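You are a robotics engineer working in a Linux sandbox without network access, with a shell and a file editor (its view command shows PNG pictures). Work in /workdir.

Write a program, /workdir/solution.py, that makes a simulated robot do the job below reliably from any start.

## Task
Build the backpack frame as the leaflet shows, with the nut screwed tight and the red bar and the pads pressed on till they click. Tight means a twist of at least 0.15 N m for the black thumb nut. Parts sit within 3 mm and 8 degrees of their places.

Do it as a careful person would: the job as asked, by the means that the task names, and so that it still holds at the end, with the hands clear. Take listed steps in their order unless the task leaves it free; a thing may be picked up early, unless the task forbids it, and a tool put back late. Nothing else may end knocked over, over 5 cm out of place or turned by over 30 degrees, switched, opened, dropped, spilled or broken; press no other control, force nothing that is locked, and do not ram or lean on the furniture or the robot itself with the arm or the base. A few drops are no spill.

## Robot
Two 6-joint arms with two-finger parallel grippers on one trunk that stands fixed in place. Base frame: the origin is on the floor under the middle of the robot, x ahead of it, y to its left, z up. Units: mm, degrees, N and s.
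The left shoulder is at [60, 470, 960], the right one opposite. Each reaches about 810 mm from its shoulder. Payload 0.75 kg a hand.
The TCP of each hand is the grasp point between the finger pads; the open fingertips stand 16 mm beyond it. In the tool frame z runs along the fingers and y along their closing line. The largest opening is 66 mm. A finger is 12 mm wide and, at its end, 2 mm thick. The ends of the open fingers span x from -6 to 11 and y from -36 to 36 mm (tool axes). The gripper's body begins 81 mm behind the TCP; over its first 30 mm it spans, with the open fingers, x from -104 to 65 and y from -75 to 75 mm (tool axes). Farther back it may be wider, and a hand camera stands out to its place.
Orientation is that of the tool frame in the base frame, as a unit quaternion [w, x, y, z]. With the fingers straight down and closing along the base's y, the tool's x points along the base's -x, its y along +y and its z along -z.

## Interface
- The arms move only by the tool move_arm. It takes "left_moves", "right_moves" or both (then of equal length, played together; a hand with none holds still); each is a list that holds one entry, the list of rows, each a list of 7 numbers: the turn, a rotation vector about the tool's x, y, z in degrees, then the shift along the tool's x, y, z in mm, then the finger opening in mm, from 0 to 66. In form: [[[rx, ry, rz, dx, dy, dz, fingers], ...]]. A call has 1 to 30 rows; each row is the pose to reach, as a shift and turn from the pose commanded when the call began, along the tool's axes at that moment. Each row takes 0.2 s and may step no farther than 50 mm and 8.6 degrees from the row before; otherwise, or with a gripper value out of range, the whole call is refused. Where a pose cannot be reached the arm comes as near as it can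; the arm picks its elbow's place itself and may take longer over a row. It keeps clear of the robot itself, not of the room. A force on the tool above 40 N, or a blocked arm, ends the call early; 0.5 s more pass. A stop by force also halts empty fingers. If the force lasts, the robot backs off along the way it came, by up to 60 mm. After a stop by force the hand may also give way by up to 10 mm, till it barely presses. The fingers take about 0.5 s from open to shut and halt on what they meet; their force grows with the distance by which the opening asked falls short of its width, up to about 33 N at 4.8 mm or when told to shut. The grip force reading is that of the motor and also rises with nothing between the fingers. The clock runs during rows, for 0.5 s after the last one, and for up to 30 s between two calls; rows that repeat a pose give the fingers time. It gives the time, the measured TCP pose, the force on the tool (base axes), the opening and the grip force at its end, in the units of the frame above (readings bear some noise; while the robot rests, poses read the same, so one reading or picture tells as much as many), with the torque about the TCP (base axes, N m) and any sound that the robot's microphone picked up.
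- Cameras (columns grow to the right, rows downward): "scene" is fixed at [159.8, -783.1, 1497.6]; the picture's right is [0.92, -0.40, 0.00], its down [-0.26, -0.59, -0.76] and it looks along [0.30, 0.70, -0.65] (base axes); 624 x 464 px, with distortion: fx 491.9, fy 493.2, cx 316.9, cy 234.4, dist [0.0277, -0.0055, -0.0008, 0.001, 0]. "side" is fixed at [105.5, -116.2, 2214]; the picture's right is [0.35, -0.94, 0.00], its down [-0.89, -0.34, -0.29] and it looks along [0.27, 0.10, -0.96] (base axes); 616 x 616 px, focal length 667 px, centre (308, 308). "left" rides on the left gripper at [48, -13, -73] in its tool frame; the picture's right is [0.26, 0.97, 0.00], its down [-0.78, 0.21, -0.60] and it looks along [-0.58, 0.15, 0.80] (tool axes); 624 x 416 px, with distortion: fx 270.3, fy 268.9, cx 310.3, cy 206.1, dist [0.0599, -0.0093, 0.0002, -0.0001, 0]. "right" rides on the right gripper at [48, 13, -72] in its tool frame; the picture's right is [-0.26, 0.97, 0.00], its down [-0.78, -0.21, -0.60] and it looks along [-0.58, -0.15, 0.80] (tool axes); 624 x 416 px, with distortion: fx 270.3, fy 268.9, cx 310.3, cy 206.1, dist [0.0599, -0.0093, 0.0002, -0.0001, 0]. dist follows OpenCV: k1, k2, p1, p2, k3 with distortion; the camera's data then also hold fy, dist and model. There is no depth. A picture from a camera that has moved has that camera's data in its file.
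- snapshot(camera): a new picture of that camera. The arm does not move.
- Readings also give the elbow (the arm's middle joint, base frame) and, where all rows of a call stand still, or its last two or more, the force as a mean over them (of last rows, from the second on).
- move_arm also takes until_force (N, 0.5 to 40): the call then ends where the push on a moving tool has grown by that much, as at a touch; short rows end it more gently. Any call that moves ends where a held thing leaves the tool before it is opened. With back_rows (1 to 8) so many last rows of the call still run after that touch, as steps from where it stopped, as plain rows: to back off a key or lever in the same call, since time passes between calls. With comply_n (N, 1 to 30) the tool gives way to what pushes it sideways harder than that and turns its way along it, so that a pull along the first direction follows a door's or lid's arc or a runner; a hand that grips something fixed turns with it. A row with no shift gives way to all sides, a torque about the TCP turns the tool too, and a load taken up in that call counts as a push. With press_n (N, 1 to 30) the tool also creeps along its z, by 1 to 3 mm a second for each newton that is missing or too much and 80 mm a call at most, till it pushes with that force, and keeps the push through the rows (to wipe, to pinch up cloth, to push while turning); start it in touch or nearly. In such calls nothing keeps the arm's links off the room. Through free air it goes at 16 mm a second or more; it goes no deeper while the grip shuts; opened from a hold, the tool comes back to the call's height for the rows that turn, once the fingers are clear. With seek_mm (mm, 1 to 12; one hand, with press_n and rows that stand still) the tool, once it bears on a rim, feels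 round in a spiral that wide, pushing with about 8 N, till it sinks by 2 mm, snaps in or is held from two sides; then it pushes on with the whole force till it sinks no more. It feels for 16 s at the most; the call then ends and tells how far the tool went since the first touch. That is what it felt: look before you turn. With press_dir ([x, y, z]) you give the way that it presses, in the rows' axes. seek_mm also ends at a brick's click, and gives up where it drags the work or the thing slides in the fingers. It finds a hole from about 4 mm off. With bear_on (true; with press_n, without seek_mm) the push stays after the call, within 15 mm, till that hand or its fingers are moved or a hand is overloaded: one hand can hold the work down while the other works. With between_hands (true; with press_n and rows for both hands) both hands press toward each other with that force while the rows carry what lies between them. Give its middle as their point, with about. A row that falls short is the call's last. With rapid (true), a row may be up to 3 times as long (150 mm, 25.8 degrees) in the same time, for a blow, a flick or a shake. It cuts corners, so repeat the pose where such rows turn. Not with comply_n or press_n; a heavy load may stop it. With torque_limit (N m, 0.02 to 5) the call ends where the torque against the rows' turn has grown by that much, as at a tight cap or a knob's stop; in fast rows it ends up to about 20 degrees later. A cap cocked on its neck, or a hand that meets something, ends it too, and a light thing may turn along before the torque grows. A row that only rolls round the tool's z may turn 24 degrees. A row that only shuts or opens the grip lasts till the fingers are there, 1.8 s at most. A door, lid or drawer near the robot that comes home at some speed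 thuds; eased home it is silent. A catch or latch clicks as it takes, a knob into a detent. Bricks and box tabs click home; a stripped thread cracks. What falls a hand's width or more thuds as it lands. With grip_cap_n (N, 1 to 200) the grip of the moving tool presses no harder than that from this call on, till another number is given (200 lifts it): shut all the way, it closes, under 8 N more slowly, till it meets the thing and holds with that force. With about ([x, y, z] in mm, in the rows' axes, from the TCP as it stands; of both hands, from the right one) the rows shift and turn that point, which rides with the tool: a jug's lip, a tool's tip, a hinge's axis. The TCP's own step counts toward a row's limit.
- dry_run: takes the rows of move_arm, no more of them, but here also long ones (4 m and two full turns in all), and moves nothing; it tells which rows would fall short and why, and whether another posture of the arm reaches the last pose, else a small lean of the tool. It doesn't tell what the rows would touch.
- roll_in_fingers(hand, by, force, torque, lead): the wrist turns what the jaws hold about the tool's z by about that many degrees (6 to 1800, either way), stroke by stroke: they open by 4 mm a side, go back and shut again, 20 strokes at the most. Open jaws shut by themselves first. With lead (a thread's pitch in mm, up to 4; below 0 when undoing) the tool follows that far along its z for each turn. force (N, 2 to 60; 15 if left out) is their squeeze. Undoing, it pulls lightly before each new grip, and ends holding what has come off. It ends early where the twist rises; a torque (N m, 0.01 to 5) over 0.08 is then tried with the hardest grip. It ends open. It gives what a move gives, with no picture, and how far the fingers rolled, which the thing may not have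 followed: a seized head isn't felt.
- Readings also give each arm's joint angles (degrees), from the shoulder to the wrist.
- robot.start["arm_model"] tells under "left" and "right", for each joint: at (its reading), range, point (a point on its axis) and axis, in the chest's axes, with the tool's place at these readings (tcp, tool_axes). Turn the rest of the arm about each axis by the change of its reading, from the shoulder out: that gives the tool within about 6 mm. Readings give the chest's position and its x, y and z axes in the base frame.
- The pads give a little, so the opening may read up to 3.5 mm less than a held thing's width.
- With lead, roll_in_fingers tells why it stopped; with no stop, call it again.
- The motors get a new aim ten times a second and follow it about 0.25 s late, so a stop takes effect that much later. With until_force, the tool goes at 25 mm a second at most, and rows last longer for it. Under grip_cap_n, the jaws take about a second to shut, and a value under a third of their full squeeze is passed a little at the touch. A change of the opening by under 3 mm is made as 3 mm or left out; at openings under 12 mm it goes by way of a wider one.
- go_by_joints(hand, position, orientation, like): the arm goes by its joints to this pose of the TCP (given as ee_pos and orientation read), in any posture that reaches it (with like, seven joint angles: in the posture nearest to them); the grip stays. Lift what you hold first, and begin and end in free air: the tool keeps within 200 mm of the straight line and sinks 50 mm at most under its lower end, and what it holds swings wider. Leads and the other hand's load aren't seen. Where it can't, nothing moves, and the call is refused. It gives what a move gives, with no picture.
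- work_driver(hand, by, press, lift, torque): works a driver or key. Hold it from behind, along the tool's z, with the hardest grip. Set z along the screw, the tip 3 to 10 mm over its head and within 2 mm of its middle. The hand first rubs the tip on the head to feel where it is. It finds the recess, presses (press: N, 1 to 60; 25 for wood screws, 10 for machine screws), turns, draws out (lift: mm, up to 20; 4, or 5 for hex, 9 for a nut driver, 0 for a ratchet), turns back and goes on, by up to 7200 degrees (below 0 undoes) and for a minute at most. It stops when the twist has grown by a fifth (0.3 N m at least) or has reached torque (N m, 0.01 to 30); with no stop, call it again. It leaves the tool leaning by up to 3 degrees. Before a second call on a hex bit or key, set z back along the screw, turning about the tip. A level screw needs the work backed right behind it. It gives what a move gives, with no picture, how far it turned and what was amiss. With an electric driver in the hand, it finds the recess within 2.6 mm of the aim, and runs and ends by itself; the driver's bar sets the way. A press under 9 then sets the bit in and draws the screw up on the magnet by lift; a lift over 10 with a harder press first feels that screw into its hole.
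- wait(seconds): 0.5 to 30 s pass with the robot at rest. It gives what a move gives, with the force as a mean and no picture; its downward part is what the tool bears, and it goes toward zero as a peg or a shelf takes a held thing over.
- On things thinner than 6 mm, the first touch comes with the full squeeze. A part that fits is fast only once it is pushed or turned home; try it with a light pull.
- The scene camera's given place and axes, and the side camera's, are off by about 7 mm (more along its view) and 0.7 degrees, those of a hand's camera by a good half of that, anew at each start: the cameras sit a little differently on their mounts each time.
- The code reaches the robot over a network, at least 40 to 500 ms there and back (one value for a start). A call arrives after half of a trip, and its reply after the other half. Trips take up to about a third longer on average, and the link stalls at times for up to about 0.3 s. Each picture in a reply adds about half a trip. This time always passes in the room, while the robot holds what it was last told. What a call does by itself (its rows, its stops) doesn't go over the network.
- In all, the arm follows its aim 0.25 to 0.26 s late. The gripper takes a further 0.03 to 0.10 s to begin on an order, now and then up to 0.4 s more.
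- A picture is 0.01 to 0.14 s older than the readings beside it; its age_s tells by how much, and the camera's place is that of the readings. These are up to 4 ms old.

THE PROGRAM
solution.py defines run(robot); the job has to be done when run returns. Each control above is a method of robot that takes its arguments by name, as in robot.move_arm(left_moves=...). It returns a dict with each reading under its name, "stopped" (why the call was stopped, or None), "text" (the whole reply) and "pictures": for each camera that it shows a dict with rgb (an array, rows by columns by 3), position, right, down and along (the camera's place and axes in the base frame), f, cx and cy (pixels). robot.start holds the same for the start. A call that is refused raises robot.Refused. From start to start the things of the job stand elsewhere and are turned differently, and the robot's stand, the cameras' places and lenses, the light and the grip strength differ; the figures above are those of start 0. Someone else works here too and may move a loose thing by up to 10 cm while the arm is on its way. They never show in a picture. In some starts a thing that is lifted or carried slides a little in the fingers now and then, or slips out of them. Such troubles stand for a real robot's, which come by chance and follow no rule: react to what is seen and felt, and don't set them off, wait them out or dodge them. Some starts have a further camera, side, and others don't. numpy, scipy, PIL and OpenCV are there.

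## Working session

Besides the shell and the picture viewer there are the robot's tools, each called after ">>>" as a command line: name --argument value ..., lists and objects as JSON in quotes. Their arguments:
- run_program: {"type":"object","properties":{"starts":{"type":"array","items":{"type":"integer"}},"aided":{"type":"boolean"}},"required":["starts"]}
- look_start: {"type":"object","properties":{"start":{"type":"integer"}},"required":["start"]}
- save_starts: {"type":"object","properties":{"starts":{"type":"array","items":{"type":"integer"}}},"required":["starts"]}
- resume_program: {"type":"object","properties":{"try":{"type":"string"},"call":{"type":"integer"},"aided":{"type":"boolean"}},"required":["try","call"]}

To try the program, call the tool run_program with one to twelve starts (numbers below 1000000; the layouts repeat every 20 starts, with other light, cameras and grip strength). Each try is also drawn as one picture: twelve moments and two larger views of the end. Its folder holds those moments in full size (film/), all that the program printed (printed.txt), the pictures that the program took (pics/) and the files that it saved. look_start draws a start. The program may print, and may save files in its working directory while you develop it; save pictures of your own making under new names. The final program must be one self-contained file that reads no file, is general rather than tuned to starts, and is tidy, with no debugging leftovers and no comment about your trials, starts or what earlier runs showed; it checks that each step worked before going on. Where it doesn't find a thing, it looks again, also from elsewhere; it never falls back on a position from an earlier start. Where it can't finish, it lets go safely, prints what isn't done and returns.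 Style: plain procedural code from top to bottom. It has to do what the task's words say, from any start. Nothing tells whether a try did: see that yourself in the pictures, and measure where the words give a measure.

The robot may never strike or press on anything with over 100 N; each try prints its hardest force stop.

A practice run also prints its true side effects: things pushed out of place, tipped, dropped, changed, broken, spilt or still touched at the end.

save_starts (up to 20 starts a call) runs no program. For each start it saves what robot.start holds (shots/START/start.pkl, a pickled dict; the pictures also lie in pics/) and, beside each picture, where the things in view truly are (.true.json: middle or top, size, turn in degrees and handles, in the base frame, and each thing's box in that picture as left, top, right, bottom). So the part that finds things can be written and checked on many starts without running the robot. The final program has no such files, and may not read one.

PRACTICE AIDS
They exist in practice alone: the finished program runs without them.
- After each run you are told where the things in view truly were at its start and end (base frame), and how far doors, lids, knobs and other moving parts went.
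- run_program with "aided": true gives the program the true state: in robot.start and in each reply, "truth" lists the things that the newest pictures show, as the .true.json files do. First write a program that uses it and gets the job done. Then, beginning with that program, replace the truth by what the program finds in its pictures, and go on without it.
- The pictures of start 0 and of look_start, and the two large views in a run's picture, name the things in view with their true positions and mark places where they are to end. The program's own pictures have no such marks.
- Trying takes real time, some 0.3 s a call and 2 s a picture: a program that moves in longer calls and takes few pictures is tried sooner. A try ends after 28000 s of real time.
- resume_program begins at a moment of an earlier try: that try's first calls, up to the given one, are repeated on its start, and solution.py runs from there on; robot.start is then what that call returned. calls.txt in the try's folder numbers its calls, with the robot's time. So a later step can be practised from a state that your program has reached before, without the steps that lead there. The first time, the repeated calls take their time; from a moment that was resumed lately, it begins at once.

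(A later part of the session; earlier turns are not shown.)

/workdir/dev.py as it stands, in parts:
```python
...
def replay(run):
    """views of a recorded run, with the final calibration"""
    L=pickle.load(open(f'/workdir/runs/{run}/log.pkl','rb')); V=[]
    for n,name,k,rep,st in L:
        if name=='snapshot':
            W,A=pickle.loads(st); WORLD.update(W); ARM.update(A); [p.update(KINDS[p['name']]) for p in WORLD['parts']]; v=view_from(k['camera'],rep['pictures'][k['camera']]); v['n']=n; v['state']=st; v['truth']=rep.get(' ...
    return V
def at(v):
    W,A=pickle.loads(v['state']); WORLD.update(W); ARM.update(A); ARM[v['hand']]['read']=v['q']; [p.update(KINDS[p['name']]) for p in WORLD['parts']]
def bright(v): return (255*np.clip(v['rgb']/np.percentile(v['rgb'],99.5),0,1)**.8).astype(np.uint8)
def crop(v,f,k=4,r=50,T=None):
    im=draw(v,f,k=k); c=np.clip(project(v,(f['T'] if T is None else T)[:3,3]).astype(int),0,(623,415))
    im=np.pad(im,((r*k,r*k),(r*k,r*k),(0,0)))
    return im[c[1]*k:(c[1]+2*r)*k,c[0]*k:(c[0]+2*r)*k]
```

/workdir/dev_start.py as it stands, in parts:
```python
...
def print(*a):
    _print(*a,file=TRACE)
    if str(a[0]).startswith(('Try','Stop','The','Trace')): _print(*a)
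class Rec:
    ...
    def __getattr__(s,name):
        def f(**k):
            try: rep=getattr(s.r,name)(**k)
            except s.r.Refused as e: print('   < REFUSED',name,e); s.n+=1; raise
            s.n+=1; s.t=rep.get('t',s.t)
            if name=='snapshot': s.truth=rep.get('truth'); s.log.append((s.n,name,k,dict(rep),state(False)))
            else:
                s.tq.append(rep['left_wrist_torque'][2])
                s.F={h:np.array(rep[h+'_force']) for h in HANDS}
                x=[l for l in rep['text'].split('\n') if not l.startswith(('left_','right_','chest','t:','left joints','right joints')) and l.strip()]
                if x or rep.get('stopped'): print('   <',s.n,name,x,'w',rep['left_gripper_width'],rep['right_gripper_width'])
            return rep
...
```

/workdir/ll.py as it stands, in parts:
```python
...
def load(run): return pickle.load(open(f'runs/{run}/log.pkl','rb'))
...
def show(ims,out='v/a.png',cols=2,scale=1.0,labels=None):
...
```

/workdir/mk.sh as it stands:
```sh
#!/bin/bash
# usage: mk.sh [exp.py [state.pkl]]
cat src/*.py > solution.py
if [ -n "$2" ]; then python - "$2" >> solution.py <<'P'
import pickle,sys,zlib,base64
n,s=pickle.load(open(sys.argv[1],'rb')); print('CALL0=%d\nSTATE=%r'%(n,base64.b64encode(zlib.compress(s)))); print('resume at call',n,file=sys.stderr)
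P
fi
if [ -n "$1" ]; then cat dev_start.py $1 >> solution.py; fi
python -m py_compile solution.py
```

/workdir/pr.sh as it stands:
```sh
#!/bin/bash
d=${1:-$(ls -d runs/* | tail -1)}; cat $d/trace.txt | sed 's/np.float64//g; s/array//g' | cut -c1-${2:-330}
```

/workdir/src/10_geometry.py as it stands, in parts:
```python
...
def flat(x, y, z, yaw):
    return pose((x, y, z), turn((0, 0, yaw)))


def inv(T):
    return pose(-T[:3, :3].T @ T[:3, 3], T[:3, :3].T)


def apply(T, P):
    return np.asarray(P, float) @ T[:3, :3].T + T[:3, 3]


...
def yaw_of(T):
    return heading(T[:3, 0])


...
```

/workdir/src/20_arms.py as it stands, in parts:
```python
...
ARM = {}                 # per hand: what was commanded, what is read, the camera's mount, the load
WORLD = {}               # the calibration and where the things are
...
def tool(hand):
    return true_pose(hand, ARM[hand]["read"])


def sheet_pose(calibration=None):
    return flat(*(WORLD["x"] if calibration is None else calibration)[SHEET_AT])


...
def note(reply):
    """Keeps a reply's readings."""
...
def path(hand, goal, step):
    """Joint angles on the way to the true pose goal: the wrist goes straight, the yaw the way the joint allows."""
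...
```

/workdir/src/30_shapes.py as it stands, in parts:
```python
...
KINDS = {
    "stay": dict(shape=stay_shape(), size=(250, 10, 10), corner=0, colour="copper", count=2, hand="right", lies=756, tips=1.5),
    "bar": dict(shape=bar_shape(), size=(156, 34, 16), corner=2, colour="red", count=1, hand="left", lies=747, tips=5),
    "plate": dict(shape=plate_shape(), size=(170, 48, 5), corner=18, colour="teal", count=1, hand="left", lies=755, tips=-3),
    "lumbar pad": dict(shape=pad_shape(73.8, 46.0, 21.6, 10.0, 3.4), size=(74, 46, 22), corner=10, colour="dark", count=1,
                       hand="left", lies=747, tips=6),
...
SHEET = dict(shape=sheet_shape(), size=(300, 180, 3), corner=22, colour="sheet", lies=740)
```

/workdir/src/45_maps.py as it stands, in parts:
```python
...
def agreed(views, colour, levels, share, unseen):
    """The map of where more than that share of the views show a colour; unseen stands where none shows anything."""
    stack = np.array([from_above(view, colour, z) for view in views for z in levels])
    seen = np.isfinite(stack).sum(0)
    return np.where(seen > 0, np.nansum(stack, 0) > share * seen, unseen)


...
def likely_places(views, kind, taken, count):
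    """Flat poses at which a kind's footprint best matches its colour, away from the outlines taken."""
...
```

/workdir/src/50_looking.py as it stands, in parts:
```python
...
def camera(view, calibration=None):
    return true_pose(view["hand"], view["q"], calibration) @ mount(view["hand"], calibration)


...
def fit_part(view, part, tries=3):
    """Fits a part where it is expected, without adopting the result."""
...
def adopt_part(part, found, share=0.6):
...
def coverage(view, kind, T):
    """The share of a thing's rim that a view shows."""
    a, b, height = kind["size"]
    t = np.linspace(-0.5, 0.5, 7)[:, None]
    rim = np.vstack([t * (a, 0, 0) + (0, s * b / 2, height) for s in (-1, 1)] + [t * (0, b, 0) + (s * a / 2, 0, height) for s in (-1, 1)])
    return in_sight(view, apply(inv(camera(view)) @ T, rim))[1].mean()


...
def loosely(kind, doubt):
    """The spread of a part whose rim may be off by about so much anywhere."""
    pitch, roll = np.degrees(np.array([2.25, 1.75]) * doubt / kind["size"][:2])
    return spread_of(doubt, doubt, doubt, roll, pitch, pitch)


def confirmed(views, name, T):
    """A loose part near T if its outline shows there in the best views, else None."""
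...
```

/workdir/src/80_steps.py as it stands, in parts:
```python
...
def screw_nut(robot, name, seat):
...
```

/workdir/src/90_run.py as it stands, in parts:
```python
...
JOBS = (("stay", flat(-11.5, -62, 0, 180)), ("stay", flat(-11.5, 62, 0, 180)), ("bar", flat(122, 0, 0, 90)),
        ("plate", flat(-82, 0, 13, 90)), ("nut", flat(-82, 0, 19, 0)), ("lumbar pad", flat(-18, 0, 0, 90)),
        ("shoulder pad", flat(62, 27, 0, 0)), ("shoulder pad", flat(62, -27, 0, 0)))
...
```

```bash
cd /workdir && cat > t.py <<'E'
exec(open('dev.py').read())
for n in range(20):
    D={}
    for f in glob.glob(f'/workdir/shots/{n}/pics/*.true.json'):
        for t in json.load(open(f))['things']: D[(t['name'],tuple(t['centre']))]=t
    print(n,*['\n    %s %s/%s %s'%(t['name'][:12],[round(c) for c in t['centre']],round(t.get('yaw',0)),t['size']) for t in D.values() if any(k in t['name'] for k in('eaflet','stay board','cloth','rag'))], [ (t['centre'][:2],t['yaw']) for t in D.values() if t['name']=='frame stay'])
print(set(t['name'] for n in range(20) for f in glob.glob(f'/workdir/shots/{n}/pics/*.true.json') for t in json.load(open(f))['things']))
E
python t.py; ls shots/3/pics
```

```text
0 [([585.0, -385.0], 66.0), ([560.0, -440.0], 66.0)]
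1 [([492.0, -385.0], 98.0), ([500.0, -445.0], 98.0)]
2 [([505.0, -365.0], 89.0), ([504.0, -425.0], 89.0)]
3 [([594.0, -354.0], 97.0), ([601.0, -413.0], 97.0)]
4 [([575.0, -406.0], 115.0), ([600.0, -460.0], 115.0)]
5 [([577.0, -288.0], 105.0), ([593.0, -346.0], 105.0)]
6 
    stay board [563, -327, 750]/-73 [130.0, 290.0, 20.0] [([554.0, -297.0], 107.0), ([572.0, -354.0], 107.0)]
7 [([484.0, -422.0], 90.0), ([484.0, -482.0], 90.0)]
8 
    stay board [551, -310, 750]/-102 [130.0, 290.0, 20.0] [([558.0, -279.0], 78.0), ([545.0, -338.0], 78.0)]
9 
    stay board [511, -366, 750]/-79 [130.0, 290.0, 20.0] 
    leaflet [757, -33, 873]/-91 [420.0, 193.0, 265.0] [([505.0, -336.0], 101.0), ([516.0, -395.0], 101.0)]
10 [([501.0, -360.0], 103.0), ([514.0, -419.0], 103.0)]
11 [([475.0, -302.0], 96.0), ([481.0, -362.0], 96.0)]
12 
    leaflet [755, -42, 873]/-88 [420.0, 193.0, 265.0] [([558.0, -375.0], 70.0), ([538.0, -431.0], 70.0)]
13 [([591.0, -419.0], 68.0), ([568.0, -475.0], 68.0)]
14 [([569.0, -334.0], 75.0), ([554.0, -392.0], 75.0)]
15 
    stay board [538, -314, 750]/-114 [130.0, 290.0, 20.0] [([551.0, -286.0], 66.0), ([526.0, -340.0], 66.0)]
16 
    leaflet [751, -68, 873]/-85 [420.0, 193.0, 265.0] [([511.0, -371.0], 83.0), ([504.0, -430.0], 83.0)]
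17 [([546.0, -338.0], 106.0), ([562.0, -396.0], 106.0)]
18 
    stay board [499, -303, 750]/-74 [130.0, 290.0, 20.0] [([491.0, -273.0], 106.0), ([507.0, -331.0], 106.0)]
19 [([546.0, -305.0], 110.0), ([567.0, -361.0], 110.0)]
{'shoulder pad', 'black thumb nut', 'lumbar pad', 'pad board', 'teal hip plate', 'stay board', 'frame stay', 'lining', 'backpack frame sheet', 'leaflet', 'red top bar'}
000_left.json
000_left.png
000_left.true.json
000_right.json
000_right.png
000_right.true.json
000_scene.json
000_scene.png
000_scene.true.json
000_side.json
000_side.png
000_side.true.json
```

```bash
cd /workdir && ./pr.sh runs/025_start28 200 | sed -n 70,140p; cat > t.py <<'E'
exec(open('dev.py').read())
V=replay('025_start32'); print([(v['n'],v['hand']) for v in V])
S=V[10:]
ll.show([bright(v) for v in S[:6]],labels=[v['n'] for v in S[:6]])
E
python t.py
```

```text
   165 release [122.1  -0.4  -0.9]/90.0/0.2
==== plate
checkpoint job3 167 t 406.9
  slide [ 517.9   85.8 -151.3] [ 447.9   85.8 -146.3] 8
   170 sheet True 181 0.92 [-0.6 -0.7  0.2  0.1  0.0 -0.2] -> [ 518.0   87.0  743.7 -151.5] [512, 98, 755]/-151/0
   173 grip miss [ 0.3  1.4  0.3] open 32 lean 0 w 19.2 q5 119
   178 sheet True 189 0.99 [-0.1 -0.1 -0.4 -0.0 -0.0  0.0] -> [ 447.5   84.9  743.6 -146.6] [442, 96, 755]/-146/0
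   181 again plate 171 1.00 [-0.8  0.7  0.0  0.3  0.2 -0.1] 1.1 [ 640.1  389.6  756.6]/179.0/0.4 | [630, 400, 758]/-90/0
   187 grip miss [ 1.2 -0.9  0.2] open 64 lean 0 w 46.8 q5 -1
   189 held True 177 0.99 [-0.1 -0.3 -0.7 -0.2  0.2 -0.1] X [  4.4   0.3  14.3] [-0.3 -0.2] w 46.8 | [629, 400, 796]/-90/0
   192 sheet True 100 0.88 [-1.0 -1.3 -0.3 -0.0  0.0 -0.1] -> [ 447.1   86.5  743.5 -146.6] [442, 96, 755]/-146/0
   192 held True 178 0.99 [-0.2  0.1 -0.1  0.1  0.0 -0.0] X [  4.2   0.2  14.4] [-0.3 -0.1] w 46.8 | [510, 141, 793]/-146/0
      off [-1.2  0.5 34.1  0.1  0.0  0.0]
   194 sheet True 109 0.90 [-0.1 -0.3 -0.0  0.0  0.0 -0.1] -> [ 447.1   86.7  743.6 -146.7] [442, 96, 755]/-146/0
   194 held True 177 0.99 [ 0.0  0.0  0.0  0.0 -0.0  0.0] X [  4.2   0.2  14.4] [-0.3 -0.1] w 46.8 | [510, 141, 778]/-146/0
      off [-0.9  0.2 19.1 -0.2  0.2  0.2]
   198 sheet True 113 0.86 [-0.1 -0.1 -0.3  0.0  0.0  0.1] -> [ 447.1   86.8  743.5 -146.7] [442, 96, 755]/-146/0
   198 held True 177 0.99 [ 0.0  0.0  0.0  0.0 -0.0 -0.0] X [  4.2   0.2  14.4] [-0.3 -0.1] w 46.8 | [509, 142, 766]/-146/0
      off [ 0.3  0.7  7.0 -0.1 -0.2  0.2]
   207 lowered [-0.4 -0.6  0.3  0.0  0.1 -0.1] F [-3.7  1.6  5.7] q5 27
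   207 release [-82.6   0.4  13.3]/-90.1/0.1
   211 sheet True 146 0.96 [ 0.0 -0.2 -0.5 -0.0 -0.0 -0.1] -> [ 447.0   86.9  743.4 -146.8] [442, 96, 755]/-146/0
   211 seated 136 1.00 [ 0.4  0.2  0.4 -0.7 -0.5  0.2] [-0.0 -0.4  0.7 -0.7 -0.4  0.0] | [510, 142, 759]/-146/0
==== nut
checkpoint job4 211 t 512.5
   214 again nut 48 1.00 [ 1.1 -1.7  1.1  0.1 -2.9 -0.0] 2.3 [ 527.0  283.1  749.1]/0.2/0.2 | [518, 293, 754]/90/0
   220 grip miss [ 0.4  0.7  0.2] open 41 lean 0 w 24.2 q5 14
   222 held True 38 0.89 [-0.5  0.2 -0.7 -0.5  2.3  0.0] X [  2.0   0.2  19.2] [-2.0  0.5] w 24.2 | [519, 294, 795]/90/0
   224 sheet True 123 0.97 [ 0.6  0.5  0.3  0.0 -0.1 -0.0] -> [ 446.9   86.3  743.4 -146.8] [442, 96, 755]/-146/0
   224 held True 34 0.82 [ 0.2  0.0 -3.0  1.0 -1.5  0.0] X [  2.0   0.2  22.2] [-0.5 -0.6] w 23.5 | [508, 142, 791]/-38/0
      off [ 1.3 -1.5 23.4  0.3  0.6 -0.1]
   230 sheet True 183 0.90 [ 0.2 -1.3  0.5 -0.2 -0.2  0.0] -> [ 446.7   86.8  743.5 -146.8] [442, 96, 755]/-146/0
   230 held True 34 0.94 [-0.1 -0.1 -0.0 -0.5  0.8  0.0] X [  2.1   0.1  22.2] [-1.3 -0.1] w 23.5 | [510, 142, 778]/-168/0
      off [-0.6 -0.2 11.2  0.1  1.5  0.1]
   234 lowered [ 0.9 -0.7  7.8  0.0  1.3  0.1] F [ 0.4 -0.1  6.7] q5 -113
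   238 turned False  q5 139 tcp [-81.9  -0.5  48.0]
   241 sheet True 206 0.98 [-1.3  0.6  0.3 -0.0 -0.0 -0.0] -> [ 448.1   87.0  743.5 -146.8] [443, 97, 755]/-146/0
   241 seated 44 0.83 [-0.3 -0.5 -0.3 -0.0 -0.0 -0.0] [-0.2 -0.3  7.2 -0.0 -0.0 -0.0] | [511, 143, 775]/-61/0
   251 turned False  q5 139 tcp [-80.5  -1.5  41.6]
   254 sheet True 210 0.98 [ 0.0 -0.4  0.0 -0.1 -0.0  0.0] -> [ 448.0   87.2  743.5 -146.8] [443, 97, 755]/-146/0
   254 seated 45 0.84 [-0.1 -0.2 -1.3 -0.0 -0.0 -0.0] [-0.3 -0.5  6.0 -0.0 -0.0 -0.0] | [511, 143, 774]/47/0
   266 turned False  q5 139 tcp [-80.6  -1.0  40.3]
   269 sheet True 211 0.98 [-0.1 -0.1  0.4 -0.1 -0.1 -0.0] -> [ 448.2   87.3  743.6 -146.9] [443, 97, 755]/-146/0
   269 seated 41 0.73 [-0.1  0.0 -0.4 -0.1  0.0  0.0] [-0.4 -0.5  5.6 -0.1 -0.0 -0.0] | [511, 143, 773]/155/0
   277 turned False  q5 139 tcp [-80.0  -1.7  38.8]
   280 sheet True 197 0.97 [ 0.1 -0.2  0.1 -0.1 -0.0  0.0] -> [ 448.1   87.3  743.6 -146.8] [443, 98, 755]/-146/0
   280 seated 42 0.78 [-0.1 -0.1 -1.0  0.0  0.0 -0.0] [-0.5 -0.5  4.5 -0.1 -0.0 -0.0] | [511, 144, 772]/-98/0
   291 turned False  q5 139 tcp [-80.1  -1.3  38.0]
   294 sheet True 203 0.97 [ 0.1 -0.5  0.1 -0.1 -0.0 -0.1] -> [ 447.9   87.6  743.6 -146.9] [443, 98, 755]/-146/0
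   294 seated 38 0.72 [ 0.2 -0.0 -1.2  0.0  0.0 -0.0] [-0.3 -0.6  3.3 -0.1  0.0 -0.0] | [511, 144, 771]/10/0
   303 turned False  q5 139 tcp [-80.8  -0.8  38.9]
   306 sheet True 204 0.98 [-0.1  0.6  0.0 -0.1 -0.1  0.0] -> [ 448.4   87.1  743.6 -146.9] [443, 97, 755]/-146/0
   306 seated 39 0.79 [ 0.1  0.1 -1.0 -0.0 -0.0  0.0] [-0.3 -0.5  2.4 -0.1 -0.0 -0.0] | [511, 143, 770]/118/0
   316 turned False  q5 139 tcp [-81.5  -0.5  37.6]
   319 sheet True 201 0.97 [-1.0  0.2  0.2 -0.0 -0.0 -0.3] -> [ 449.4   87.4  743.6 -147.2] [444, 97, 755]/-146/0
   319 seated 41 0.81 [-0.1 -0.0 -0.6  0.0  0.0 -0.0] [-0.4 -0.5  1.8 -0.1 -0.0 -0.0] | [512, 143, 769]/-134/0
   344 turned False 0.09 0.14 0.13 0.17 0.13 q5 135 tcp [-82.3  -3.7  35.2]
   347 sheet False 55 0.31 [-24.9   1.7  -0.2  -0.0   0.0   4.4] -> [ 449.4   87.4  743.6 -147.2] [468, 107, 755]/-145/0
Trying again: the sheet is not where it was
  search sheet
   350 sheet True 161 0.89 [-24.5   3.6  -0.2  -0.0  -0.0   1.7] -> [ 472.0   97.5  743.6 -145.5] [468, 107, 755]/-145/0
   354 sheet True 167 0.91 [-0.6  1.1  0.3 -0.0 -0.0 -0.2] -> [ 473.1   97.0  743.6 -145.7] [468, 107, 755]/-145/0
   354 seated 38 0.88 [-0.0  0.1  0.7  0.0  0.0  0.0] [-0.4 -0.4  2.5 -0.1  0.0 -0.0] | [534, 155, 769]/-118/0
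   365 turned False  q5 139 tcp [-81.3  -0.8  38.2]
   368 sheet True 177 0.91 [-0.3  0.3 -0.1 -0.0 -0.0 -0.2] -> [ 473.6   96.9  743.6 -145.8] [468, 107, 755]/-145/0
   368 seated 38 0.77 [ 0.0 -0.2 -2.0  0.0  0.0 -0.0] [-0.4 -0.5  0.5 -0.1  0.0 -0.0] | [535, 155, 768]/-12/0
   389 turned False -0.01 0.04 0.01 0.01 0.07 q5 139 tcp [-77.0  -8.2  18.4]
   394 sheet False 17 0.12 [ -3.9 -15.3   0.1   0.0  -0.0  -9.8] -> [ 473.6   96.9  743.6 -145.8] [531, 103, 755]/-124/0
Trying again: the sheet is not where it was
  search sheet
   397 sheet False 20 0.11 [ 5.9 13.2 -0.0  0.0 -0.0 -7.1] -> [ 473.6   96.9  743.6 -145.8] [531, 103, 755]/-124/0
[(5, 'right'), (7, 'right'), (9, 'right'), (11, 'right'), (13, 'right'), (16, 'left'), (18, 'left'), (20, 'left'), (22, 'left'), (24, 'left'), (27, 'left'), (29, 'left'), (31, 'left'), (33, 'left'), (35, 'left'), (37, 'left'), (39, 'left'), (41, 'left'), (43, 'left'), (45, 'left'), (47, 'left'), (49, 'left'), (52, 'left')]
```

View /workdir/v/a.png

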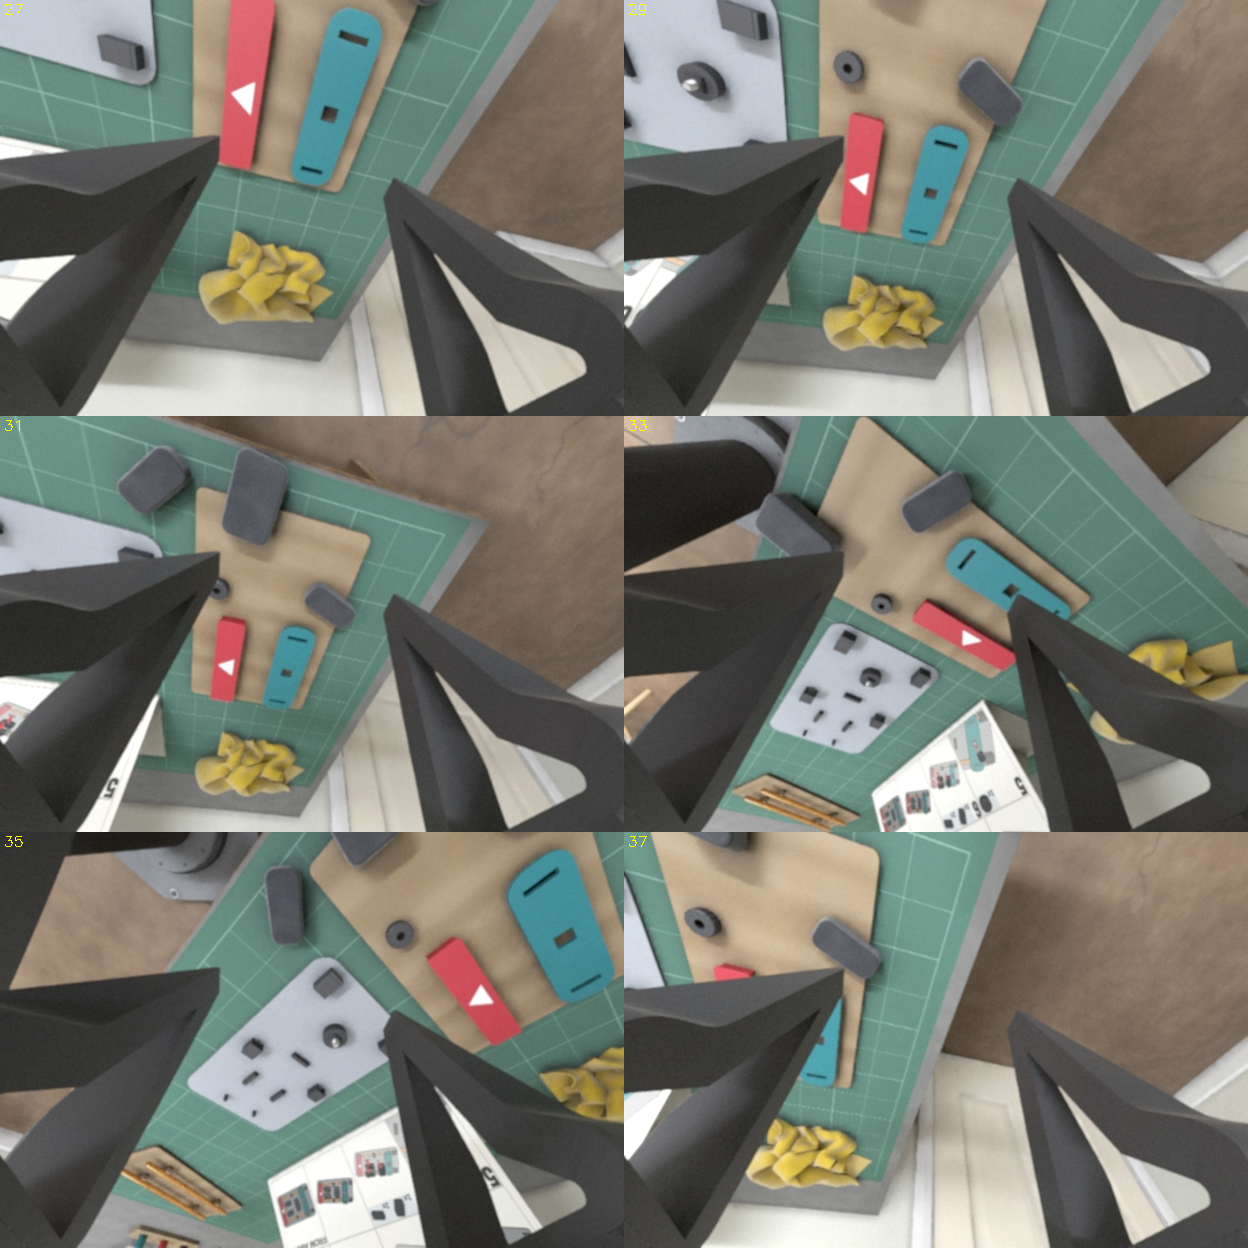

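```bash
cd /workdir && ./pr.sh runs/025_start28 200 | sed -n 140,175p; cat > t.py <<'E'
exec(open('dev.py').read())
V=replay('025_start32')
S=V[10:]
at(S[-1]); print([(p['name'],p['pose'][:3,3]) for p in WORLD['parts']])
print([(t['name'],t['centre'],t['yaw'],t.get('tilt')) for t in S[2]['truth'] if 'pad' in t['name']])
WORLD['parts']=[p for p in WORLD['parts'] if p['name'] in('bar','plate')]
kind=KINDS['lumbar pad']; ims=[]
for k in (4,8,13):
    views=S[:k]
    taken=[apply(sheet_pose(), piece["V"]) for piece in SHEET["shape"][1:]]
    for T in likely_places(views,kind,taken,4):
        p=confirmed(views,'lumbar pad',T)
        print(k,T[:3,3],yaw_of(T),p and p['score'],[round(coverage(v,kind,T),2) for v in views])
    ims.append(cv2.cvtColor(np.uint8(255*agreed(views,'dark',[753.6,762.4],0.7,0.3))[:250,400:],cv2.COLOR_GRAY2RGB))
ll.show(ims,cols=2,scale=1.5)
E
python t.py
```

```text
   397 sheet False 20 0.11 [ 5.9 13.2 -0.0  0.0 -0.0 -7.1] -> [ 473.6   96.9  743.6 -145.8] [531, 103, 755]/-124/0
  slide [ 535.5   92.1 -125.4] [ 445.5   82.1 -145.4] 13
   400 sheet True 265 0.88 [-0.2  1.4  0.4  0.1 -0.0  0.2] -> [ 536.5   91.6  743.6 -125.3] [531, 103, 755]/-124/0
   404 grip miss [ 1.2  0.9  0.4] open 32 lean 0 w 19.2 q5 106
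   409 sheet True 262 0.94 [-0.5  0.5 -0.2 -0.0 -0.0  0.3] -> [ 448.3   79.5  743.6 -143.6] [442, 90, 755]/-143/0
   413 sheet True 170 0.97 [ 0.4 -0.6  0.3 -0.0 -0.0 -0.3] -> [ 447.7   79.8  743.6 -143.9] [442, 90, 755]/-143/0
   413 seated 38 0.88 [ 0.1  0.1  0.7  0.0 -0.0  0.0] [-0.3 -0.5  1.2 -0.0  0.0 -0.0] | [508, 140, 768]/-10/0
   432 turned True 0.07 0.00 0.06 0.19 0.33 q5 54 tcp [-82.4   0.9  37.7]
   435 sheet True 214 0.98 [-0.5  0.2 -0.1 -0.1 -0.0 -0.1] -> [ 448.4   79.8  743.6 -144.1] [443, 90, 755]/-143/0
   435 seated 38 0.78 [ 0.0 -0.0 -1.0  0.0  0.0  0.0] [-0.3 -0.5  0.2 -0.0  0.0 -0.0] | [509, 139, 768]/-177/0
   447 turned True -0.02 -0.07 -0.02 0.28 0.32 q5 -101 tcp [-83.9  -2.3  37.0]
==== lumbar pad
checkpoint job5 449 t 1082.7
   452 again lumbar pad 101 0.99 [ 1.7  1.6 -0.4 -0.0  0.3 -0.4] 2.3 [ 436.1  266.6  748.8]/5.1/0.5 | [427, 277, 759]/96/0
   458 grip miss [ 0.2  0.7  0.2] open 62 lean 0 w 45.1 q5 -27
   460 held True 109 0.97 [ 0.3  0.3 -1.5 -0.6 -0.5 -0.1] X [  3.3   0.3  22.6] [-0.1  0.6] w 45.1 | [427, 276, 800]/96/0
   462 sheet True 69 0.90 [ 0.1  0.5 -0.0  0.0 -0.0  0.3] -> [ 448.5   79.4  743.6 -143.8] [443, 90, 755]/-143/0
   462 held True 106 0.96 [-0.1 -0.1  0.3  0.3  1.0  0.3] X [  3.4   0.3  22.3] [-1.1  0.4] w 45.1 | [456, 99, 800]/37/0
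      off [ 0.2 -2.5 45.9  0.2  1.1  0.2]
   469 sheet True 67 0.85 [ 0.4 -0.2  0.0 -0.0  0.0  0.1] -> [ 448.1   79.3  743.6 -143.7] [443, 90, 755]/-143/0
   469 held True 92 0.84 [ 0.1 -0.2  0.0 -0.5 -0.4 -0.5] X [  3.3   0.1  22.3] [-0.7  0.9] w 45.1 | [457, 101, 766]/37/1
      off [-0.2 -0.2 11.6 -0.8 -0.3 -0.6]
   473 lowered [ 0.5  0.3  1.6 -0.3  0.1 -0.0] F [ 2.6 -2.7  6.6] q5 16
   < 474 move_arm ['heard: snap'] w 45.1 66.0
   474 release [-18.3   0.1   0.4]/90.0/0.3
==== shoulder pad
checkpoint job6 476 t 1145.7
Trying again: the shoulder pad is not where it was
  survey left 2 
     shoulder pad [ 421.3  462.3  747.2]/100.9/6.3 0.84 
     shoulder pad [ 497.1  311.6  749.9]/89.3/2.2 0.90
   487 again shoulder pad 74 0.93 [-2.0 -0.6 -1.0 -0.5  0.1 -0.3] 2.3 [ 497.6  309.7  748.9]/89.0/1.7 | [488, 320, 757]/-90/0 [411, 475, 753]/103/8
   492 grip miss [ 1.6  1.5  0.3] open 48 lean 0 w 31.2 q5 76
   494 held True 78 0.96 [ 0.5 -0.2 -1.2  0.4 -0.5  0.4] X [  2.4   0.2  20.4] [-1.1  0.4] w 31.2 | [487, 320, 799]/-90/0 [411, 475, 753]/103/8
   496 sheet True 121 0.98 [ 0.3 -0.8 -0.2 -0.1 -0.0 -0.1] -> [ 447.6   79.7  743.6 -143.9] [443, 90, 755]/-143/0
   496 held True 76 0.95 [-0.0  0.1  0.1 -0.5 -0.2 -0.4] X [  2.4   0.0  20.3] [-1.3 -0.1] w 31.2 | [409, 29, 797]/37/1 [411, 475, 753]/103/8
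[('bar', array([ 534.44,  262.87,  747.29])), ('plate', array([ 532.21,  347.60,  755.50])), ('shoulder pad', array([ 405.70,  375.40,  748.66])), ('shoulder pad', array([ 320.32,  182.75,  746.35])), ('nut', array([ 418.63,  241.87,  747.55]))]
[('shoulder pad', [404.0, 376.0, 757.0], -115.0, 0), ('shoulder pad', [322.0, 179.0, 749.0], -42.0, 0), ('lumbar pad', [310.0, 271.0, 758.0], 83.0, 11), ('pad board', [470.0, 305.0, 748.0], -90.0, 0)]
4 [ 310.00  270.00  747.00] 176.0 None [np.float64(0.0), np.float64(0.0), np.float64(1.0), np.float64(0.64)]
4 [ 400.00  374.00  747.00] 64.0 None [np.float64(0.11), np.float64(1.0), np.float64(1.0), np.float64(1.0)]
4 [ 318.00  186.00  747.00] 112.0 None [np.float64(0.0), np.float64(0.0), np.float64(1.0), np.float64(0.0)]
4 [ 206.00  214.00  747.00] 56.0 None [np.float64(0.0), np.float64(0.0), np.float64(0.0), np.float64(0.79)]
8 [ 308.00  270.00  747.00] 176.0 None [np.float64(0.0), np.float64(0.0), np.float64(1.0), np.float64(0.64), np.float64(0.29), np.float64(0.18), np.float64(0.0), np.float64(0.0)]
8 [ 244.00  146.00  747.00] 56.0 None [np.float64(0.0), np.float64(0.0), np.float64(0.07), np.float64(0.0), np.float64(0.75), np.float64(0.0), np.float64(0.0), np.float64(0.0)]
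8 [ 400.00  374.00  747.00] 64.0 None [np.float64(0.11), np.float64(1.0), np.float64(1.0), np.float64(1.0), np.float64(0.07), np.float64(0.96), np.float64(0.0), np.float64(0.0)]
8 [ 320.00  184.00  747.00] 112.0 None [np.float64(0.0), np.float64(0.0), np.float64(1.0), np.float64(0.0), np.float64(1.0), np.float64(0.0), np.float64(0.43), np.float64(0.0)]
13 [ 310.00  270.00  747.00] 176.0 None [np.float64(0.0), np.float64(0.0), np.float64(1.0), np.float64(0.64), np.float64(0.29), np.float64(0.18), np.float64(0.0), np.float64(0.0), np.float64(0.25), np.float64(0.0), np.float64(0.0), np.float64(0.75), np.float64(0.75)]
13 [ 206.00  214.00  747.00] 56.0 None [np.float64(0.0), np.float64(0.0), np.float64(0.0), np.float64(0.79), np.float64(0.0), np.float64(0.0), np.float64(0.0), np.float64(0.0), np.float64(0.0), np.float64(0.0), np.float64(0.0), np.float64(0.32), np.float64(0.36)]
13 [ 244.00  146.00  747.00] 56.0 None [np.float64(0.0), np.float64(0.0), np.float64(0.07), np.float64(0.0), np.float64(0.75), np.float64(0.0), np.float64(0.0), np.float64(0.0), np.float64(0.0), np.float64(0.0), np.float64(0.0), np.float64(0.0), np.float64(0.0)]
13 [ 400.00  374.00  747.00] 64.0 None [np.float64(0.11), np.float64(1.0), np.float64(1.0), np.float64(1.0), np.float64(0.07), np.float64(0.96), np.float64(0.0), np.float64(0.0), np.float64(0.0), np.float64(0.0), np.float64(0.0), np.float64(0.68), np.float64(0.61)]
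```

View /workdir/v/a.png

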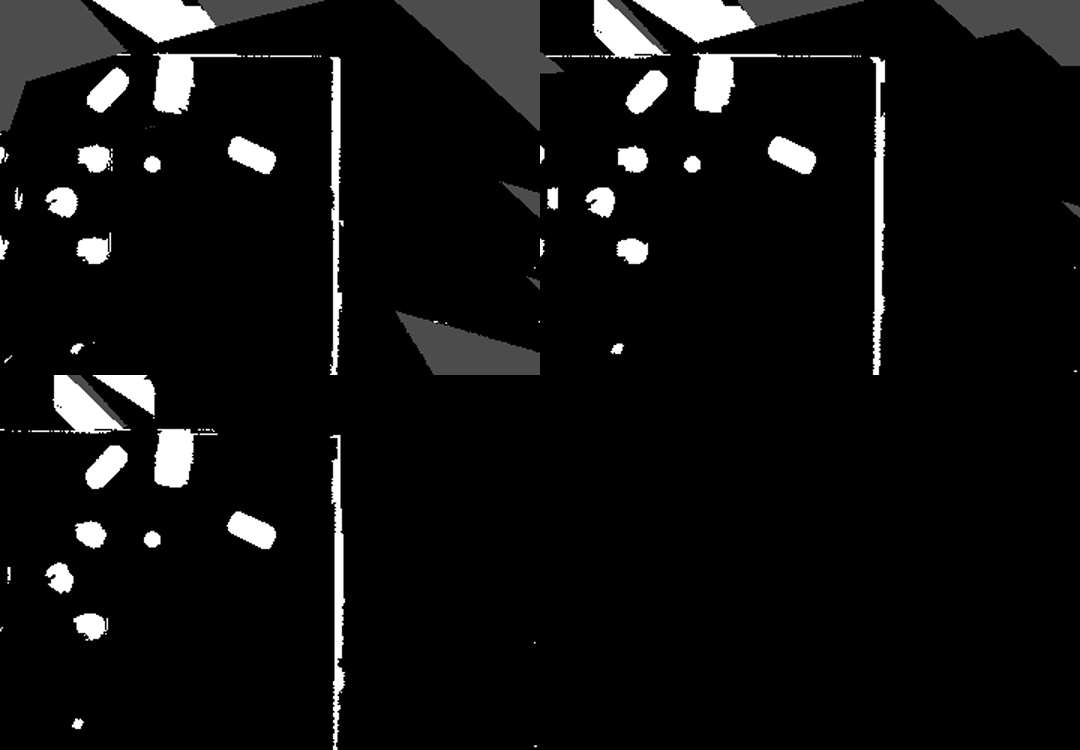

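```bash
cd /workdir && cat > t.py <<'E'
exec(open('dev.py').read())
V=replay('025_start32')
S=V[10:]
at(S[-1])
WORLD['parts']=[p for p in WORLD['parts'] if p['name'] in('bar','plate')]
kind=KINDS['lumbar pad']; ims=[]
T=flat(310,270,747,176)
for views in (S[:4],S):
  part = dict(kind, name='lumbar pad', state="loose", pose=T, spread=loosely(kind, 4))
  for view in sorted(views, key=lambda view: np.linalg.norm((camera(view) - T)[:3, 3]) / 600 - coverage(view, kind, T))[:3]:
    f=fit_part(view,part)
    print(view['n'],coverage(view,kind,T),f and (f['met'],f['share'],f['x']))
    if f: adopt_part(part,f); ims.append(crop(view,f,k=3,r=70))
ll.show(ims,cols=3)
E
python t.py
```

```text
31 1.0 (np.float64(34.882785092078805), np.float64(0.7104297569866738), array([-1.87, -0.53, -0.19,  1.72,  0.21, -5.15]))
33 0.6428571428571429 (np.float64(9.418989565410822), np.float64(0.28345172053058176), array([-1.04, -0.45, -1.28, -0.66,  2.55,  0.16]))
29 0.0 None
31 1.0 (np.float64(34.882785092078805), np.float64(0.7104297569866738), array([-1.87, -0.53, -0.19,  1.72,  0.21, -5.15]))
52 0.75 (np.float64(31.83084416301264), np.float64(0.78946811343371), array([-0.47,  0.63, -0.53,  1.38,  4.00,  0.75]))
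49 0.75 (np.float64(7.8952186169827865), np.float64(0.21773033445705944), array([ 0.07, -0.24, -0.15, -0.09,  0.04,  0.01]))
```

View /workdir/v/a.png

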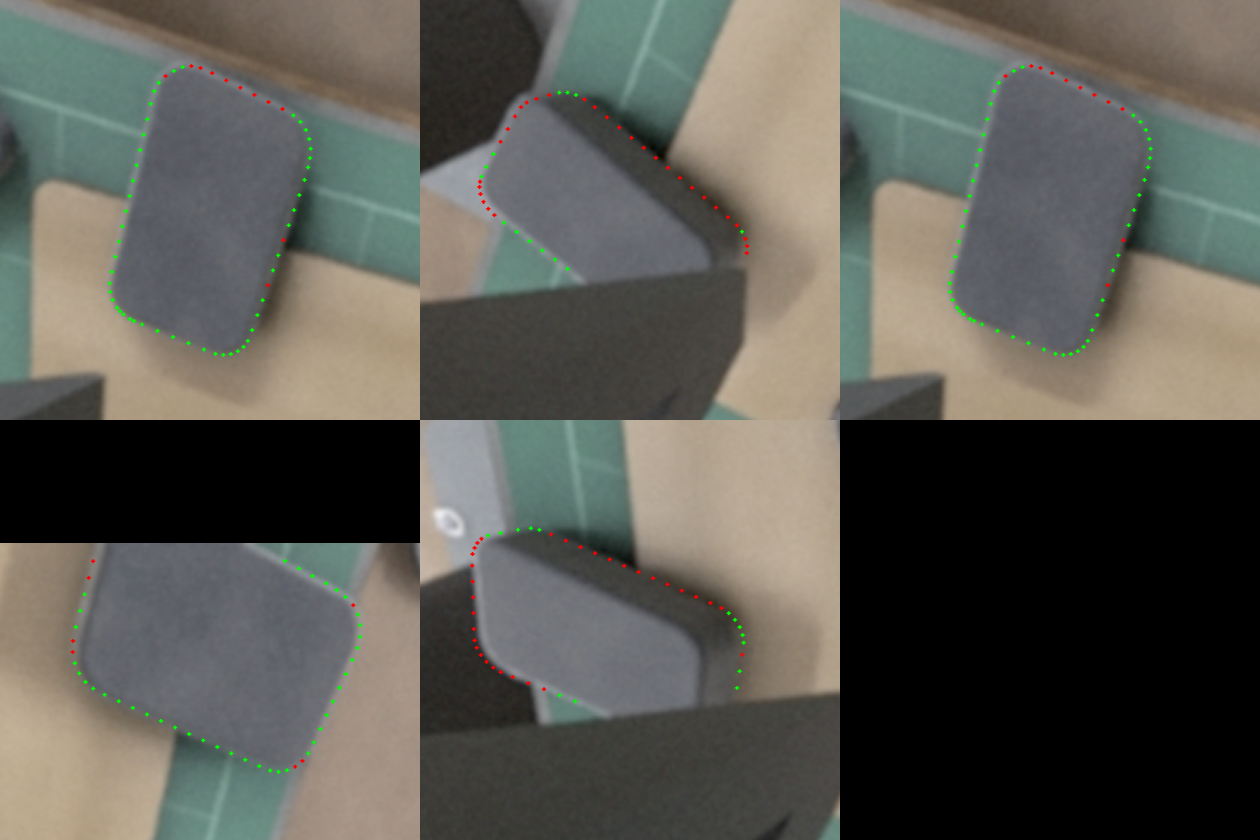

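```bash
cd /workdir && cat > mkstate.py <<'E'
"""mkstate.py run call: a full state for resuming just after the snapshot with that number"""
import pickle,sys,glob
run,n=sys.argv[1],int(sys.argv[2])
best=max((pickle.load(open(f,'rb')) for f in glob.glob(f'runs/{run}/state_job*.pkl')),key=lambda s:(s[0]<=n,s[0]))
W,A=pickle.loads(best[1])
st=[e[4] for e in pickle.load(open(f'runs/{run}/log.pkl','rb')) if e[0]==n][0]
W2,A=pickle.loads(st); W.update(W2)
pickle.dump((n,pickle.dumps((W,A))),open('st.pkl','wb'))
E
python mkstate.py 025_start28 319
python - <<'E'
import sys; sys.path.insert(0,'/workdir')
s=open('dev_start.py').read()
s=s.replace("""                if x or rep.get('stopped')""","""                if globals().get('VERBOSE'): note(dict(rep,heard='')); h=VERBOSE; print('      .',s.n,name,'w',rep[h+'_gripper_width'],'gf',rep[h+'_gripper_force'],'tcp',(inv(sheet_pose())@tool(h))[:3,3],'q5 %.0f'%ARM[h]['read'][5],'F',s.F[h],'tq',rep[h+'_wrist_torque'])
                if x or rep.get('stopped')""")
open('dev_start.py','w').write(s)
E
cat > exp.py <<'E'
VERBOSE='left'
def main(R):
    screw_nut(R,*JOBS[4])
E
./mk.sh exp.py st.pkl; sed -n 318,346p runs/025_start28/calls.txt | tr '\n' ';'
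```

```text
318 780.2 s move_arm;319 780.9 s snapshot;320 785.0 s move_arm;321 787.0 s move_arm;322 789.5 s move_arm;323 792.1 s move_arm;324 794.6 s move_arm;325 797.1 s move_arm;326 799.6 s move_arm;327 802.6 s move_arm;328 805.1 s move_arm;329 806.9 s move_arm;330 808.6 s move_arm;331 810.6 s move_arm;332 812.8 s move_arm;333 814.9 s move_arm;334 817.0 s move_arm;335 819.1 s move_arm;336 821.2 s move_arm;337 823.4 s move_arm;338 825.4 s move_arm;339 827.6 s move_arm;340 829.7 s move_arm;341 831.8 s move_arm;342 833.9 s move_arm;343 835.8 s move_arm;344 837.3 s move_arm;345 838.9 s move_arm;346 840.6 s move_arm;resume at call 319
```

>>> resume_program --try "025_start28" --call 319 --aided true

```text
start 28: the program ran to its end; ended at 896 s after 61 calls; force stops 0; side effects: none; picture: runs/026_start28/film.png
truly, at the start (base frame, mm): frame stay middle [557.0, -279.0, 761.0], turned 78.0 degrees; frame stay middle [545.0, -338.0, 761.0], turned 78.0 degrees; teal hip plate middle [630.0, 400.0, 758.0], turned -90.0 degrees; red top bar middle [635.0, 315.0, 756.0], turned -90.0 degrees; black thumb nut middle [518.0, 293.0, 754.0], turned 90.0 degrees; shoulder pad middle [498.0, 403.0, 757.0], turned -90.0 degrees; shoulder pad middle [411.0, 471.0, 753.0], turned 101.0 degrees; lumbar pad middle [427.0, 272.0, 759.0], turned 96.0 degrees; pad board middle [570.0, 355.0, 748.0], turned -90.0 degrees; backpack frame sheet middle [570.0, 80.0, 755.0], turned -90.0 degrees; stay board middle [551.0, -310.0, 750.0], turned -102.0 degrees
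truly, at the end (base frame, mm): frame stay middle [493.0, 52.0, 749.0], turned -151.0 degrees; frame stay middle [602.0, 112.0, 749.0], turned -151.0 degrees; teal hip plate middle [512.0, 145.0, 759.0], turned -62.0 degrees; red top bar middle [611.0, -33.0, 752.0], turned -61.0 degrees; black thumb nut middle [512.0, 145.0, 768.0], turned -99.0 degrees; shoulder pad middle [498.0, 403.0, 757.0], turned -90.0 degrees; shoulder pad middle [411.0, 471.0, 753.0], turned 101.0 degrees; lumbar pad middle [427.0, 272.0, 759.0], turned 96.0 degrees; backpack frame sheet middle [552.0, 73.0, 755.0], turned -61.0 degrees; pad board middle [570.0, 355.0, 748.0], turned -90.0 degrees; stay board middle [551.0, -310.0, 750.0], turned -102.0 degrees; leaflet middle [790.0, 22.0, 873.0], turned -91.0 degrees; teal cord lock barrel middle [710.0, -645.0, 764.0], turned -90.0 degrees
```

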